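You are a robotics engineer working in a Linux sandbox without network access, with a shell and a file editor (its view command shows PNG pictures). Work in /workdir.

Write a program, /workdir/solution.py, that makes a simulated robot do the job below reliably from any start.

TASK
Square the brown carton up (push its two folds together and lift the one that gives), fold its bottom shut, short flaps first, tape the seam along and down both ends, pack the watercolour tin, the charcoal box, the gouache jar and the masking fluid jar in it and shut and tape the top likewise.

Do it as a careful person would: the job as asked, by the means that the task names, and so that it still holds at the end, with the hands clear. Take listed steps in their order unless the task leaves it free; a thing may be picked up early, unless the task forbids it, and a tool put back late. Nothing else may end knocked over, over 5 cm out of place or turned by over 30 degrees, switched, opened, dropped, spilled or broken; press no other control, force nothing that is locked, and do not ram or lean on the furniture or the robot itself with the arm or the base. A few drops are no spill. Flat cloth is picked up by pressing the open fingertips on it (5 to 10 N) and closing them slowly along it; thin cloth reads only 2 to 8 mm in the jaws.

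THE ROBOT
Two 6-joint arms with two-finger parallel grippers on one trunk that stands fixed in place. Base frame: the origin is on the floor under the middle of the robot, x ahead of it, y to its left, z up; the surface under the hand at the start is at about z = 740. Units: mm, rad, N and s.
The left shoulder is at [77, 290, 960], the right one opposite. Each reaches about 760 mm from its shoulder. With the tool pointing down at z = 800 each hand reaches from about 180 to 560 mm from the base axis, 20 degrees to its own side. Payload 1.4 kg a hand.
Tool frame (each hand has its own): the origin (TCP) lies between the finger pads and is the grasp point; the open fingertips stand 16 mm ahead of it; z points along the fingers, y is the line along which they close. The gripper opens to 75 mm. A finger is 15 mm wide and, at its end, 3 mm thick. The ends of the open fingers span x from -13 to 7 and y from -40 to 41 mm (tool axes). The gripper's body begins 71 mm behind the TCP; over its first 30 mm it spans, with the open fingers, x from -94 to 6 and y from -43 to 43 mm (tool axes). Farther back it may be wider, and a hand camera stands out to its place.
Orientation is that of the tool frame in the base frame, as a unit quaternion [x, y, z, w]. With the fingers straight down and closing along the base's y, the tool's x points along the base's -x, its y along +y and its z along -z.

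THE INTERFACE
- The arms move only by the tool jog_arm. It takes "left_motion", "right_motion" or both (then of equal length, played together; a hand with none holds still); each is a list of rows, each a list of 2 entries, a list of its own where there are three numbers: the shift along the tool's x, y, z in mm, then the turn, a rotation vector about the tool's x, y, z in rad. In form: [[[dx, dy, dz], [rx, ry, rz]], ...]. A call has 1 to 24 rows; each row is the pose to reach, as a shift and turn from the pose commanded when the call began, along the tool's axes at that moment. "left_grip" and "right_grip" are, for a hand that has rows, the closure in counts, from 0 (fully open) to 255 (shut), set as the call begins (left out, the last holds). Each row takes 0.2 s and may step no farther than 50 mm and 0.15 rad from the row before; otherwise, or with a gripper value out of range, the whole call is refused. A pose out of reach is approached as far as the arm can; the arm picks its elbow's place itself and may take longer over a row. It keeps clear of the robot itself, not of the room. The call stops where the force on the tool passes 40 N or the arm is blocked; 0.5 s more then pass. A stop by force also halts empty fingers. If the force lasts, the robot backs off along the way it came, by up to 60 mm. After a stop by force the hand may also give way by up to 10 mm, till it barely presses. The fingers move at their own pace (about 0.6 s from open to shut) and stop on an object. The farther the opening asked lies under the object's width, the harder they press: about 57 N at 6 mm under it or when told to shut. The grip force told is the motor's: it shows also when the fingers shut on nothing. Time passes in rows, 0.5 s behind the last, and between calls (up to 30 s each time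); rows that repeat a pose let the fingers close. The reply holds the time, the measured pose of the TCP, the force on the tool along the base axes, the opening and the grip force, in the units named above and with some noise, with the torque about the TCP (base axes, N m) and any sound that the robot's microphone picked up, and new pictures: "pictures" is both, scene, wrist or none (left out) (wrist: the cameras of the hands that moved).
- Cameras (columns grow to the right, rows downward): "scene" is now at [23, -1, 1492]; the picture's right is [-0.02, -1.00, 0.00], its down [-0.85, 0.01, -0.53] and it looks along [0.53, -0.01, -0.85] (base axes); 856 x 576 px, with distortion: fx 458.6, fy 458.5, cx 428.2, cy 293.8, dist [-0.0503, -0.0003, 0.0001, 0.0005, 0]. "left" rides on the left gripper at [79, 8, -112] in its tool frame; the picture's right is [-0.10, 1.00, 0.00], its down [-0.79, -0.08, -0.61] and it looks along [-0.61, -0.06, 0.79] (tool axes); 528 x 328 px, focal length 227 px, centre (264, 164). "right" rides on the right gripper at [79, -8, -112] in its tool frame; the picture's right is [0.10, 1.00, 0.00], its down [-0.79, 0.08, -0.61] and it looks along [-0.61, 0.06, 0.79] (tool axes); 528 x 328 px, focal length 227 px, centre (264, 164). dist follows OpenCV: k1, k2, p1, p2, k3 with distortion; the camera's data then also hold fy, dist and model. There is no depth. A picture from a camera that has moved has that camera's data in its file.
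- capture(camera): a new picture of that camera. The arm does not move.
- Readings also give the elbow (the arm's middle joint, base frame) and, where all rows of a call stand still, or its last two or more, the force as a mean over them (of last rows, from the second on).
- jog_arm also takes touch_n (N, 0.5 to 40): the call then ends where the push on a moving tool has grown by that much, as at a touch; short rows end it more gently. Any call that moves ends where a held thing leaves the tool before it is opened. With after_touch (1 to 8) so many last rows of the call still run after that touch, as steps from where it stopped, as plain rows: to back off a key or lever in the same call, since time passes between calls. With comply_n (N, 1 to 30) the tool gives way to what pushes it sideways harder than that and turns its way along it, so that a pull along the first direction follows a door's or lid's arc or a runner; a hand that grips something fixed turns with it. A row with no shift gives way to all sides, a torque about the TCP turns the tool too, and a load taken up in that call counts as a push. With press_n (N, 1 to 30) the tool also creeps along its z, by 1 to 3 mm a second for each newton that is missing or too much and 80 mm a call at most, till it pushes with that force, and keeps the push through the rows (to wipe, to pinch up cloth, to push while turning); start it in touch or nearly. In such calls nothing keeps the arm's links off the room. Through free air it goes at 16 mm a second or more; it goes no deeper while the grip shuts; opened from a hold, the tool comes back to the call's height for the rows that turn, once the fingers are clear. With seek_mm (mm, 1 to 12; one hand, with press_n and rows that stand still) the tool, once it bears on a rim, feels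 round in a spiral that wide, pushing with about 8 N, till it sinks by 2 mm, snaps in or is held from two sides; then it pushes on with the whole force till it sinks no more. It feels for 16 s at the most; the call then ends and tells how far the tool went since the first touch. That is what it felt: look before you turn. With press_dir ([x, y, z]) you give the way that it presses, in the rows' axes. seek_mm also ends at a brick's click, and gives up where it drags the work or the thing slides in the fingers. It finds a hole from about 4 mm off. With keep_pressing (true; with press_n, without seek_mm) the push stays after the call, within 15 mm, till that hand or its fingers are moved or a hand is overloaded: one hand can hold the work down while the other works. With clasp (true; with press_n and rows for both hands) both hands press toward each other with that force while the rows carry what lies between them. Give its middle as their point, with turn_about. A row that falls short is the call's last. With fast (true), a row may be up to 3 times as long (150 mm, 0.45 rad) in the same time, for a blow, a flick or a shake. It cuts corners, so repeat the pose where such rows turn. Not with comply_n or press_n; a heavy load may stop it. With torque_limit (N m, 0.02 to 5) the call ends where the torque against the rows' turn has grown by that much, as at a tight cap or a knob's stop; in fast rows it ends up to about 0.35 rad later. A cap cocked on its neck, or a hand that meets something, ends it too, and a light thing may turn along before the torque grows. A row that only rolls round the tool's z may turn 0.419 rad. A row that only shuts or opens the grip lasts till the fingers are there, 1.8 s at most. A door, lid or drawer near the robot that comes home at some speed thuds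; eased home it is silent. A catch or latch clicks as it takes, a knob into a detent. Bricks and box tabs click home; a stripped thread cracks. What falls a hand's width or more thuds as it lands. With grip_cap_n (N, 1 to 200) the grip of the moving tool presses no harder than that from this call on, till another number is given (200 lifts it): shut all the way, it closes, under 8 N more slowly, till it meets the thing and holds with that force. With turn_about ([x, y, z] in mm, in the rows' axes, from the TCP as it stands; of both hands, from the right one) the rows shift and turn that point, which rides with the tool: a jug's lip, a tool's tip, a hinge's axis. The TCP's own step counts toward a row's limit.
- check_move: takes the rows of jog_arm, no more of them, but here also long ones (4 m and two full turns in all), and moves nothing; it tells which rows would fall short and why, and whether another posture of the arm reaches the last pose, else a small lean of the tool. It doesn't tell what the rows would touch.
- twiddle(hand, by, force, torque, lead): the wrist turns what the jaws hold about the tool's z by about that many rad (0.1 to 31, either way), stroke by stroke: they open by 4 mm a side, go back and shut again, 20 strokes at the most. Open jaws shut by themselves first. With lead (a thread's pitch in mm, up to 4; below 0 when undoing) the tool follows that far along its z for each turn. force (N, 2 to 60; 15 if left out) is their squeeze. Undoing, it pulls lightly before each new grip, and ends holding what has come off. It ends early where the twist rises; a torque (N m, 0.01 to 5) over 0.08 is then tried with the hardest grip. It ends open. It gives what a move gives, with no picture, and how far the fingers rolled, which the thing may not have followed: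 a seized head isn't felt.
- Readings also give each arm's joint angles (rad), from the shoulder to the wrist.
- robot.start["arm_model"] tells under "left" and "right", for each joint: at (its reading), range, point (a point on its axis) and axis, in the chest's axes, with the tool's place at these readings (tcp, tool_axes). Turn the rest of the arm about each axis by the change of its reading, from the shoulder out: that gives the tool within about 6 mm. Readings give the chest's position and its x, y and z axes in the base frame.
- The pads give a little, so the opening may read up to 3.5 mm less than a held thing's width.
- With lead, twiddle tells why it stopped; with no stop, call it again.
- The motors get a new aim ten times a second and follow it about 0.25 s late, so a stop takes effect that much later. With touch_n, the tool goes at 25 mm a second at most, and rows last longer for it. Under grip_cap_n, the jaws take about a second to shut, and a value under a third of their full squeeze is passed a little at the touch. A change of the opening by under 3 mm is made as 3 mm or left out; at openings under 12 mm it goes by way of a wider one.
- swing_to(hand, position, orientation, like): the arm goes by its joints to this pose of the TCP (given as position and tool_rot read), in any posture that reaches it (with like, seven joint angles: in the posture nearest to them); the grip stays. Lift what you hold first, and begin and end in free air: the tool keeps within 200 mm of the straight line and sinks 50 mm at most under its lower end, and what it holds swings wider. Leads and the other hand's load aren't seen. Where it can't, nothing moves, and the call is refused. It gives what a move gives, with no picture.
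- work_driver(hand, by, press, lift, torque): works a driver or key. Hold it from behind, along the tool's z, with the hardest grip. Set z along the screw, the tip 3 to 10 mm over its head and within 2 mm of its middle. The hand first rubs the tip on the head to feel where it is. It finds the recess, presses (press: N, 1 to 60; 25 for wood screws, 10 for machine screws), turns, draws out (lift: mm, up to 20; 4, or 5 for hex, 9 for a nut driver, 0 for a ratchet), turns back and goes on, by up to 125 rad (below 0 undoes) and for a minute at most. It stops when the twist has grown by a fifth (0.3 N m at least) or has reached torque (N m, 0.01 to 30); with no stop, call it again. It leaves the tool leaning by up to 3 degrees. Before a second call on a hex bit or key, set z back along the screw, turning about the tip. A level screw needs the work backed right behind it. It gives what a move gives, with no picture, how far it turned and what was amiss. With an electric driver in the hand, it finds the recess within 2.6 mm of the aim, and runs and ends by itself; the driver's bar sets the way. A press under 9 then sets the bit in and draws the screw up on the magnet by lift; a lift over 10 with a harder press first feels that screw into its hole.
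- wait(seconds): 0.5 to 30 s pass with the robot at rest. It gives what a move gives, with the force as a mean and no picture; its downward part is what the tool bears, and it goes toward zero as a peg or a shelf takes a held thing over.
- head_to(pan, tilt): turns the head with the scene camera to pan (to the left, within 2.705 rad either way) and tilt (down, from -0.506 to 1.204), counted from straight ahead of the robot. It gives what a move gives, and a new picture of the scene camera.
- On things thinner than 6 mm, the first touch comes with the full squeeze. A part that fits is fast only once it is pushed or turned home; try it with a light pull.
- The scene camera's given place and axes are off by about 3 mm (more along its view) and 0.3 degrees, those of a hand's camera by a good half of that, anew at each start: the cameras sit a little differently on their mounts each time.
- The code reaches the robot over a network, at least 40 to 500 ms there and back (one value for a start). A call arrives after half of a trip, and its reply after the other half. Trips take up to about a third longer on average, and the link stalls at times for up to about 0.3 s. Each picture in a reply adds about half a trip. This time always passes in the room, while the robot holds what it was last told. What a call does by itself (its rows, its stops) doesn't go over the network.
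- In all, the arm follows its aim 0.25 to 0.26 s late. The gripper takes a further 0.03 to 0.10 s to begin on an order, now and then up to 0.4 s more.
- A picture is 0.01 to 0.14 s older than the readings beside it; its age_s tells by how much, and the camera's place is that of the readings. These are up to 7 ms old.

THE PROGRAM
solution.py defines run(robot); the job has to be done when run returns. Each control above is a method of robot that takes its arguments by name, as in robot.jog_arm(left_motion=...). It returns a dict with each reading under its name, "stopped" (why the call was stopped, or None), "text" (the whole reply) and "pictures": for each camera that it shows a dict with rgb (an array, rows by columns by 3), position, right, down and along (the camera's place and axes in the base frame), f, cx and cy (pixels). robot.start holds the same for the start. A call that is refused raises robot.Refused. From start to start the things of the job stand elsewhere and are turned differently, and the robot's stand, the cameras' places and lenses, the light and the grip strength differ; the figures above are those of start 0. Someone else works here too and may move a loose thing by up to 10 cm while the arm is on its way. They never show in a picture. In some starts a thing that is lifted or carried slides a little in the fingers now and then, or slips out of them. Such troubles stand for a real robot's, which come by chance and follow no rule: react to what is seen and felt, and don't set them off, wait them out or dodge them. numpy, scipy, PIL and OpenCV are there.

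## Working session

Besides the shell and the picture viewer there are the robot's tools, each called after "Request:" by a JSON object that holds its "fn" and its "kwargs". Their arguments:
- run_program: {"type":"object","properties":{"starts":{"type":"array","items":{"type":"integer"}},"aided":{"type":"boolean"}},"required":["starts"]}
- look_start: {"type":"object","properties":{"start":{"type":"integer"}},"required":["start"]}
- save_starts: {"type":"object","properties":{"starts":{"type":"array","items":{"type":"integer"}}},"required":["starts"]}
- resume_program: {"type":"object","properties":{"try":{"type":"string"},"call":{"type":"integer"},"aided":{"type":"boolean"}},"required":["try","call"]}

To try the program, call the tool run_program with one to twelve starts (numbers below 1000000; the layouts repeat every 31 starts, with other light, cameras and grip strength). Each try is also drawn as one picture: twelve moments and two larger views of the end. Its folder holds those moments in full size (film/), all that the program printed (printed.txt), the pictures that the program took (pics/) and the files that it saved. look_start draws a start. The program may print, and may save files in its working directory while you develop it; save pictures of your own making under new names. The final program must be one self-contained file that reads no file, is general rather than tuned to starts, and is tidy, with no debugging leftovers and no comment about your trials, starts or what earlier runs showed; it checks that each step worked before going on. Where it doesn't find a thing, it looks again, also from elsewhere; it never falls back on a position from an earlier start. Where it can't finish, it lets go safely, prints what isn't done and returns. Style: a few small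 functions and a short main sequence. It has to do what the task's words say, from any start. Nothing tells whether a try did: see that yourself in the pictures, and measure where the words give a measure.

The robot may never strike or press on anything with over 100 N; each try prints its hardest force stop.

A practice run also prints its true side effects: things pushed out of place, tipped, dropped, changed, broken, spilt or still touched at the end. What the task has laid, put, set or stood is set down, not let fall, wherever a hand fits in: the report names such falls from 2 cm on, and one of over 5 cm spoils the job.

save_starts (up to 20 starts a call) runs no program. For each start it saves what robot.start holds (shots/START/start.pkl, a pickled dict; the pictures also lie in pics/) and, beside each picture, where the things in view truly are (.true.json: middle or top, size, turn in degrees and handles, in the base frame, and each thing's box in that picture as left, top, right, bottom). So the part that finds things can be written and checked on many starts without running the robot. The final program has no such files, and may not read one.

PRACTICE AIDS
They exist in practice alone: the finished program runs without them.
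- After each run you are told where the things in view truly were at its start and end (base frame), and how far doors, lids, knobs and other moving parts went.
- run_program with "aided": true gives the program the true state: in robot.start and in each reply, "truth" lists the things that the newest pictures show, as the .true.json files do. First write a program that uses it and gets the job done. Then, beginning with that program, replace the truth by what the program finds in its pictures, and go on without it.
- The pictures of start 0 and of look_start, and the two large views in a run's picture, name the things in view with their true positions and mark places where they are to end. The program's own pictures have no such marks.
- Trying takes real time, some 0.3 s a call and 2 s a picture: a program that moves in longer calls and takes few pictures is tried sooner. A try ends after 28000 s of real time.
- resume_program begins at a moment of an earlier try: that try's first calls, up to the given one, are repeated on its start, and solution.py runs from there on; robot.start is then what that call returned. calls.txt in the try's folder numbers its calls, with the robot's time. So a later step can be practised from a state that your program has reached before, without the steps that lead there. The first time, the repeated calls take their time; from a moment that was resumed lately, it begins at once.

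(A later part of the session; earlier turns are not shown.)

```bash
cd /workdir; ls runs | tail -20; cat x/dry3.txt | grep -c . ; grep FAIL x/dry3.txt
```

```text
086_start21
086_start212
086_start213
086_start214
086_start216
086_start3
086_start7
086_start9
087_start16
087_start18
087_start21
087_start345
087_start348
087_start513
087_start519
087_start522
087_start523
087_start524
087_start525
087_start526
62
```

```bash
cd /workdir; wc -l src/*; cat src/a_math.py src/b_arm.py src/c_rig.py
```

```text
   148 src/a_math.py
   178 src/b_arm.py
   160 src/c_rig.py
   193 src/d_view.py
   153 src/e_things.py
   185 src/f_find.py
   319 src/g_items.py
   118 src/h_square.py
     5 src/head.txt
   112 src/i_turn.py
   145 src/j_flaps.py
   183 src/k_tape.py
    70 src/l_pack.py
    87 src/y_main.py
   157 src/z_dev.py
  2213 total
import contextlib
import itertools

import cv2
import numpy as np
from scipy.spatial.transform import Rotation

TABLE = 740.0
X, Y, UP = np.eye(3)


class Trouble(Exception):
    """A step did not go as it should."""


# ---------------------------------------------------------------- poses (4 x 4, mm)

def unit(v):
    return np.asarray(v, float) / np.linalg.norm(v)


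def shift(x=0.0, y=0.0, z=0.0):
    T = np.eye(4)
    T[:3, 3] = x, y, z
    return T


def spin(axis, angle):
    """Turn about a coordinate axis, in rad; an array of angles gives an array of poses."""
    c, s = np.cos(angle), np.sin(angle)
    i, j = (axis + 1) % 3, (axis + 2) % 3
    T = np.zeros(np.shape(angle) + (4, 4))
    T[..., axis, axis] = T[..., 3, 3] = 1
    T[..., i, i] = T[..., j, j] = c
    T[..., j, i], T[..., i, j] = s, -s
    return T


def Rx(degrees):
    return spin(0, np.radians(degrees))


def Ry(degrees):
    return spin(1, np.radians(degrees))


def Rz(degrees):
    return spin(2, np.radians(degrees))


def sin(degrees):
    return np.sin(np.radians(degrees))


def cos(degrees):
    return np.cos(np.radians(degrees))


def turn(vector):
    T = np.eye(4)
    T[:3, :3] = Rotation.from_rotvec(vector).as_matrix()
    return T


def turn_of(T):
    return Rotation.from_matrix(T[:3, :3]).as_rotvec()


def pointing(z, x=None, y=None):
    """Orientation with the given z axis, and its x (or y) axis as near as can be to the given one."""
    z = unit(z)
    x = np.cross(y, z) if x is None else np.asarray(x, float)
    x = unit(x - z * (x @ z))
    T = np.eye(4)
    T[:3, :3] = np.column_stack([x, np.cross(z, x), z])
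    return T


def heading(azimuth, pitch):
    """Direction with this azimuth, pitched down."""
    return np.array([cos(pitch) * cos(azimuth), cos(pitch) * sin(azimuth), -sin(pitch)])


def lean(ahead, left, x=-X):
    """Orientation that points down, and by these angles ahead and to the left."""
    return pointing([sin(ahead) / cos(ahead), sin(left) / cos(left), -1], x=x)


def fingertip(frame, point, orientation, contact=(0, 0, 16)):
    """The tool's pose that puts a point of the fingers at a point of a frame."""
    return frame @ shift(*point) @ orientation @ shift(*np.negative(contact))


def at(T, points):
    return np.asarray(points, float) @ T[:3, :3].T + T[:3, 3]


def inv(T):
    return np.linalg.inv(T)


def up(T, height):
    return shift(z=height) @ T


def blend(A, B, s):
    T = A @ turn(s * turn_of(inv(A) @ B))
    T[:3, 3] = A[:3, 3] + s * (B[:3, 3] - A[:3, 3])
    return T


def apart(A, B):
    """Distance (mm) and angle (rad) between two poses."""
    return np.linalg.norm(A[:3, 3] - B[:3, 3]), np.linalg.norm(turn_of(inv(A) @ B))


def near(A, B, distance, angle):
    return max(np.divide(apart(A, B), (distance, angle))) < 1


def spot(x, y, yaw=0.0):
    """A frame on the table."""
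    return shift(x, y, TABLE) @ Rz(yaw)


def yaw_of(T):
    return np.degrees(np.arctan2(T[1, 0], T[0, 0]))


def wrap(angle, period=360):
    return (angle + period / 2) % period - period / 2


class Box:
    """A block given by a frame and its extent along that frame's axes."""

    def __init__(self, frame, xs, ys, zs):
        self.frame, self.span = frame, np.sort([xs, ys, zs]).astype(float)

    def corners(self):
        return at(self.frame, list(itertools.product(*self.span)))

    def distance(self, points):
        local = (points - self.frame[:3, 3]) @ self.frame[:3, :3]
        out = np.maximum(self.span[:, 0] - local, local - self.span[:, 1])
        return np.linalg.norm(np.maximum(out, 0), axis=-1) + np.minimum(out.max(-1), 0)


# ---------------------------------------------------------------- the arms

LIMITS = np.array([[-2.583, 3.019], [-1.535, 2.059], [0.3, 3.054], [-1.535, 1.535], [0.035, 3.106], [-2.059, 2.059]])
STRAIGHT = np.arctan2(60, 245)
STIFFNESS = np.array([80, 80, 80, 10, 10, 10.0])
FRICTION = np.array([5, 20, 14, 11, 9, 10]) * 1e-3
TIP = np.array([0, 0, 14.0])
ASIDE = np.array([-1.05, 0.15, 1.55, 1.2, 1.571, 0.0])


def links(side, q):
    """Frames of the six joints and of the tool. side is +1 for the left arm, -1 for the right."""
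    q = np.moveaxis(np.asarray(q, float), -1, 0)
    steps = [shift(60, 300 * side, 960) @ spin(2, -side * q[0]), shift(20) @ spin(1, q[1]),
             shift(z=264) @ spin(1, q[2] - np.pi / 2), shift(245, 0, 60) @ spin(1, q[3]),
             shift(74) @ spin(2, side * (q[4] - np.pi / 2)), spin(0, -side * q[5]), Ry(90) @ shift(44, 0, 166.3)]
    return list(itertools.accumulate(steps, np.matmul))


def joints(side, T):
    """Joint angles for a tool pose. Where the arm is too short, its elbow bends backward by 0.01 rad for each mm."""
    wrist = at(T, [-44, 0, -166.3]) - [60, 300 * side, 960]
    yaw = np.arctan2(wrist[1], wrist[0])
    M = spin(2, -yaw) @ T @ Ry(-90)
    swing, pitch = np.arcsin(np.clip(M[1, 0], -1, 1)), np.arctan2(-M[2, 0], M[0, 0])
    N = spin(2, -swing) @ spin(1, -pitch) @ M
    r, h = np.hypot(*wrist[:2]) - 20 - 74 * np.cos(pitch), wrist[2] + 74 * np.sin(pitch)
    fore = np.hypot(245, 60)
    c = (r * r + h * h - 264 ** 2 - fore ** 2) / (2 * 264 * fore)
    bend = np.arccos(max(c, -1)) if c < 1 else (264 + fore - np.hypot(r, h)) / 100
    q1 = np.arctan2(r, h) - np.arctan2(fore * np.sin(bend), 264 + fore * np.cos(bend))
    q2 = bend + STRAIGHT
    return np.array([-side * yaw, q1, q2, pitch - q1 - q2 + np.pi / 2, np.pi / 2 + side * swing,
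                     -side * np.arctan2(N[2, 1], N[1, 1])])


def torques(side, q, force, point):
    """Joint torques (N m) that go with a force at a point given in the tool's frame."""
    frames = links(side, q)
    axes = [-side * UP, Y, Y, Y, side * UP, -side * X]
    where = at(frames[-1], point)
    return np.array([F[:3, :3] @ a @ np.cross(where - F[:3, 3], force) for F, a in zip(frames, axes)]) / 1000


class Arm:
    """One arm: maps true poses to commands, allowing for its calibration, friction and softness."""

    def __init__(self, name):
        self.name, self.side = name, 1 if name == "left" else -1
        self.offset, self.base = np.zeros(6), np.eye(4)
        self.camera, self.table_colours = None, []
        self.held, self.grasp, self.barred = None, np.eye(4), []

    def read(self, reply):
        self.q = np.delete(reply[self.name + "_joint angles"], 2)
        self.width, self.squeeze = reply[self.name + "_width"], reply[self.name + "_grip_force"]

    def anchor(self):
        """Take the measured pose as the commanded one, as the robot does after a stop."""
        self.command = links(self.side, self.q)[-1]

    def rest(self):
        """Give up the goal and the push, and go on from where the hand is."""
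        self.want, self.goal, self.point = self.q, self.pose, TIP
        self.sense, self.bias, self.push = np.zeros(6), np.zeros(6), np.zeros(3)

    def frames(self, q):
        return [self.base @ F for F in links(self.side, q + self.offset)]

    @property
    def pose(self):
        return self.frames(self.q)[-1]

    def solve(self, T):
        return joints(self.side, inv(self.base) @ T) - self.offset

    def slack(self, T):
        """How far a pose keeps from the joints' limits (rad) and from full stretch (dm); negative if out of reach."""
        q = self.solve(T)
        bend, above = q[2] + self.offset[2] - STRAIGHT, q - LIMITS[:, 0]
        above[2] = 0.02 + (5.16 * (1 - np.cos(bend / 2)) if bend > 0 else bend)
        return min(above.min(), (LIMITS[:, 1] - q).min())

    def eased(self, T):
        """The pose, turned about the fingertips as little as it takes to bring it within reach."""
        axes = [unit(axis) for axis in itertools.product((-1, 0, 1), repeat=3) if any(axis)]
        for _ in range(8):
            if self.slack(T) > 0.03:
                break
            T = max((T @ shift(*TIP) @ turn(0.05 * axis) @ shift(*-TIP) for axis in axes), key=self.slack)
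        return T

    def aim(self, T):
        """The pose to command next so that the tool gets to T, pushing as told."""
        if self.slack(T) < -0.06:
            raise Trouble(f"the {self.name} hand can't reach {T[:3, 3].round()}")
        q = self.solve(T)
        self.sense = np.clip(self.sense + (q - self.want) / 0.003, -1, 1)
        self.bias = self.bias * np.exp(-np.abs(q - self.want) / 0.15)
        self.want, self.goal = q, T
        torque = torques(self.side, q, self.push, self.point)
        if self.held:
            torque += torques(self.side, q, self.held.weight * UP, at(inv(self.grasp), self.held.middle))
        q = q + self.bias + FRICTION * self.sense + torque / STIFFNESS
        q = np.clip(q, LIMITS[:, 0] + 0.004, LIMITS[:, 1] - 0.004)
        return links(self.side, q)[-1]

    def correct(self):
        error = self.want - self.q
        large = np.abs(error) > np.array([2, 2, 2, 4, 4, 6]) * 1e-3
        self.sense = np.where(large, np.sign(error), self.sense)
        self.bias = self.bias + error * large

    def balls(self, q):
        """Centres and radii of balls that cover the arm, the hand and its load."""
        w, s = self.width / 2, self.side
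        finger = [(-3, w + 3, 8, 10), (-9, w + 6, -12, 16), (-18, w + 9, -36, 24), (-18, w + 6, -64, 26),
                  (-64, w + 6, -68, 28), (-72, 22, -80, 24)]
        hand = finger + [(x, -y, z, r) for x, y, z, r in finger]
        hand += [(*at(inv(self.grasp), ball[:3]), ball[3]) for ball in (self.held.bulk if self.held else [])]
        hand += [(-44, 0, -115, 35), (-44, 0, -165, 35), (10, 0, -108, 16), (45, 0, -114, 16), (90, 8 * s, -120, 23)]
        parts = {1: [(0, 0, z, 45) for z in (0, 70, 140, 200, 264)],
                 2: [(x, 0, 60, 42) for x in (30, 90, 145, 195, 245)],
                 3: [(74, 0, 66, 42), (20, 0, 50, 36)], 6: hand}
        frames = self.frames(q)
        centres = [np.array(b)[:, :3] @ np.swapaxes(frames[i][..., :3, :3], -1, -2) + frames[i][..., None, :3, 3]
                   for i, b in parts.items()]
        return np.concatenate(centres, -2), np.concatenate([np.array(b)[:, 3] for b in parts.values()])

    def clearance(self, q, boxes, other=None, other_q=None):
        """Least distance from the boxes and from the other arm, for each of the postures."""
        centres, radii = self.balls(q)
        gaps = [(box.distance(centres[..., 3:, :]) - radii[3:]).min(-1) for box in boxes]
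        if other:
            theirs, sizes = other.balls(other.q if other_q is None else other_q)
            between = np.linalg.norm(centres[..., :, None, :] - theirs[..., None, :, :], axis=-1)
            gaps.append((between - radii[:, None] - sizes).min((-1, -2)))
        return np.min(gaps, 0)


def line(postures, step=0.05):
    """Closely spaced postures along straight lines through the given ones."""
    legs = [np.linspace(a, b, 2 + int(np.abs((b - a) * [1.5, 1.5, 1.5, 1, 1, 0.6]).max() / step))[1:]
            for a, b in zip(postures, postures[1:])]
    return np.vstack([postures[0], *legs])


def plan(arm, goal, boxes, other, margin=22):
    """A way in joint space that keeps clear of the boxes and the other arm."""
    start = arm.want
    ends = arm.clearance(np.array([start, goal]), boxes, other)

    def free(way):
        q = line(way)
        need = np.minimum(margin, np.minimum(ends[0] - 2 + 25 * np.linalg.norm(q - start, axis=1),
                                             ends[1] - 2 + 25 * np.linalg.norm(q - goal, axis=1)))
        return all((arm.clearance(q[k], boxes, other) >= need[k]).all() for k in (np.s_[2::5], np.s_[:]))

    def retreats(q):
        T = arm.frames(q)[-1]
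        poses = [up(T @ shift(z=-back), rise) for back, rise in ((0, 30), (0, 60), (60, 0), (40, 80), (0, 140))]
        return [[]] + [[arm.solve(P)] for P in poses if arm.slack(P) > 0]

    def cost(way):
        highest = max(arm.frames(q)[-1][2, 3] for q in way) if arm.held else 0
        return np.linalg.norm(np.diff(way, axis=0), axis=1).sum() + highest / 60

    random = np.random.default_rng(0)
    middles = [[]] + [[np.clip(start + (goal - start) * random.random() + random.normal(0, spread, 6),
                               LIMITS[:, 0] + 0.1, LIMITS[:, 1] - 0.1)] for spread in np.linspace(0.1, 0.7, 60)]
    ways = [[start, *a, *m, *b, goal] for a in retreats(start) if free([start, *a, *a[:1], start])
            for b in retreats(goal) if free([goal, *b, *b[:1], goal]) for m in middles]
    for way in sorted(ways, key=cost):
        if free(way):
            return line(way)
    raise Trouble(f"no free way for the {arm.name} hand")


# ---------------------------------------------------------------- moving

def spaced(ways, step, angle):
    """Fill in poses so that no hand's step is longer than given, and shorter where the arm is nearly stretched;
    all ways end up equally long."""
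    def steps(arm, A, B):
        return max(*np.divide(apart(A, B), (step, angle)), abs(arm.solve(A)[2] - arm.solve(B)[2]) * 150 / step)

    count = max(map(len, ways.values()))
    ways = {arm: way + way[-1:] * (count - len(way)) for arm, way in ways.items()}
    rows = {arm: [] for arm in ways}
    for i in range(count - 1):
        parts = max(1, int(np.ceil(max(steps(arm, *way[i:i + 2]) for arm, way in ways.items()) - 1e-6)))
        for arm, way in ways.items():
            rows[arm] += [blend(way[i], way[i + 1], (j + 1) / parts) for j in range(parts)]
    return rows


class Rig:
    """The robot with its two arms, and what is known of the room."""

    def __init__(self, robot):
        self.robot, self.heard = robot, []
        self.left, self.right = self.arms = Arm("left"), Arm("right")
        self.fixed = [Box(np.eye(4), (-100, 1500), (-1500, 1500), (0, TABLE)),
                      Box(np.eye(4), (-200, 160), (-215, 215), (0, 885)),
                      Box(np.eye(4), (-100, -10), (-70, 70), (0, 1600)),
                      *(Box(np.eye(4), (0, 115), (235 * side, 365 * side), (0, 1000)) for side in (1, -1))]
        self.things, self.head, self.table_colours = the_things(), np.eye(4), []
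        self.front = self.left_edge = self.back = self.work = None
        self.known, self.homes = set(), {}
        for arm in self.arms:
            arm.read(robot.start)
            arm.anchor()
            arm.rest()
            arm.camera = inv(arm.pose) @ camera_of(robot.start["pictures"][arm.name])

    @property
    def carton(self):
        return self.things["carton"]

    @property
    def gun(self):
        return self.things["tape gun"]

    def both(self, value):
        """A value for each arm, given as a function of its side."""
        return {arm: value(arm.side) for arm in self.arms}

    def other(self, arm):
        return self.right if arm is self.left else self.left

    def boxes(self, but=()):
        return self.fixed + [box for name in sorted(self.known - set(but)) for box in self.things[name].boxes()]

    def call(self, control, **arguments):
        try:
            reply = getattr(self.robot, control)(**arguments)
        except self.robot.Refused as refusal:
            raise Trouble(f"a call was refused: {refusal}") from None
        self.heard += [sound.strip() for sound in (reply.get("heard") or "").split(",") if sound]
        if "left_width" in reply:
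            for arm in self.arms:
                arm.read(reply)
        return reply

    def look(self, arm=None):
        """A view from a hand's camera, or from the head's."""
        name = arm.name if arm else "scene"
        picture = self.call("capture", camera=name)["pictures"][name]
        camera = arm.pose @ arm.camera if arm else camera_of(picture) @ self.head
        table = patch(range(380, 600, 10), range(-650, 130, 10), TABLE)
        bare = np.min([box.distance(table) for box in self.boxes()[1:]], 0) > 25
        return View(picture, camera, self.arms, table[bare], (arm or self).table_colours)

    def send(self, commands, grips=None, cap=200):
        options = {}
        rows = spaced({arm: [arm.command] + way for arm, way in commands.items()}, 49, 0.148)
        for arm, width in (grips or {}).items():
            options.update({arm.name + "_grip": round(255 * (1 - width / 75)), "grip_cap_n": cap})
        for first in range(0, max(map(len, rows.values())), 24):
            for arm, way in rows.items():
                steps = [inv(arm.command) @ T for T in way[first:first + 24]]
                options[arm.name + "_motion"] = [[T[:3, 3].tolist(), turn_of(T).tolist()] for T in steps]
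                arm.command = way[first:first + 24][-1]
            reply = self.call("jog_arm", **options)
            why = reply["stopped"] or next((key for key in reply if "out of reach" in key or "short" in key), None)
            if why:
                for arm in rows:
                    arm.anchor()
                if "blocked" in why and all(near(arm.pose, arm.goal, 16, 0.1) for arm in rows):
                    return
                for arm in rows:
                    arm.barred += [arm.goal] * ("left the tool" not in why)
                raise Trouble(f"a move ended early: {why}")

    def move(self, ways, push=None, step=25, angle=0.09, hold=1, settle=0, **options):
        """Straight lines through the poses (one, or a list) of each arm, while its push goes over to the given one."""
        ways = spaced({arm: [arm.goal] + (way if isinstance(way, list) else [way]) for arm, way in ways.items()},
                      step, angle)
        changes = {arm: (push or {}).get(arm, arm.push) - arm.push for arm in ways}
        count = max(max(len(ways[arm]), int(np.linalg.norm(changes[arm]) / 4)) for arm in ways)
        commands = {arm: [] for arm in ways}
        for arm, way in ways.items():
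            for T in way + way[-1:] * (count - len(way)):
                arm.push = arm.push + changes[arm] / count
                commands[arm].append(arm.aim(T))
        self.send({arm: way + way[-1:] * hold for arm, way in commands.items()}, **options)
        for _ in range(settle):
            for arm in ways:
                arm.correct()
            self.send({arm: [arm.aim(arm.goal)] * 2 for arm in ways})

    def relax(self, ways, **options):
        """Move on, and stop pushing."""
        self.move(ways, dict.fromkeys(ways, np.zeros(3)), **options)

    def grip(self, widths, cap=200):
        """Open or shut the fingers; they press no harder than the cap (N)."""
        self.move({arm: arm.goal for arm in widths}, hold=3 if cap == 200 else 6, grips=widths, cap=cap)

    def travel(self, goals, grips=None, **options):
        """Go through free air to a pose or a posture for each arm, round whatever is in the way."""
        postures = {}
        for arm, goal in goals.items():
            if goal.ndim == 2 and arm.slack(goal) < -0.06:
                raise Trouble(f"the {arm.name} hand can't reach {goal[:3, 3].round()}")
            postures[arm] = arm.solve(goal) if goal.ndim == 2 else goal
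            arm.push, arm.width = np.zeros(3), max(arm.width, (grips or {}).get(arm, 0))
        if len(goals) == 2:
            ways = {arm: plan(arm, q, self.boxes(), None) for arm, q in postures.items()}
            count = max(map(len, ways.values()))
            ways = {arm: way[np.linspace(0, len(way) - 1, count).round().astype(int)] for arm, way in ways.items()}
            gaps = self.left.clearance(ways[self.left], [], self.right, ways[self.right])
            if gaps.min() >= min(22, gaps[0] - 2, gaps[-1] - 2):
                return self.follow(ways, grips=grips, **options)
        for arm in sorted(goals, key=lambda a: -a.clearance(postures[a], [], self.other(a))):
            grip = {arm: grips[arm]} if arm in (grips or {}) else None
            self.follow({arm: plan(arm, postures[arm], self.boxes(), self.other(arm))}, grips=grip, **options)

    def stand_aside(self):
        if any(np.abs(arm.want - ASIDE).max() > 0.05 for arm in self.arms):
            self.travel({arm: ASIDE for arm in self.arms})

    def confirm(self, arm):
        """Tell the robot outright which pose is commanded, since rows only count from there."""
        self.call("swing_to", hand=arm.name, position=arm.command[:3, 3].tolist(),
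                  orientation=Rotation.from_matrix(arm.command[:3, :3]).as_quat().tolist(),
                  like=np.insert(arm.q, 2, 0).tolist())

    def follow(self, ways, **options):
        """Go through closely spaced postures; with a thing in the hand, at half the pace."""
        poses = {arm: arm.frames(way)[-1] for arm, way in ways.items()}
        pace = np.array([46, 0.14]) / (1 + any(arm.held for arm in ways))
        count, kept = max(map(len, ways.values())), [0]
        for i in range(1, count - 1):
            if not all(near(way[kept[-1]], way[i + 1], *0.95 * pace) for way in poses.values()):
                kept.append(i)
        self.move({arm: list(way[kept[1:] + [-1]]) for arm, way in poses.items()}, None, *pace, **options)
```

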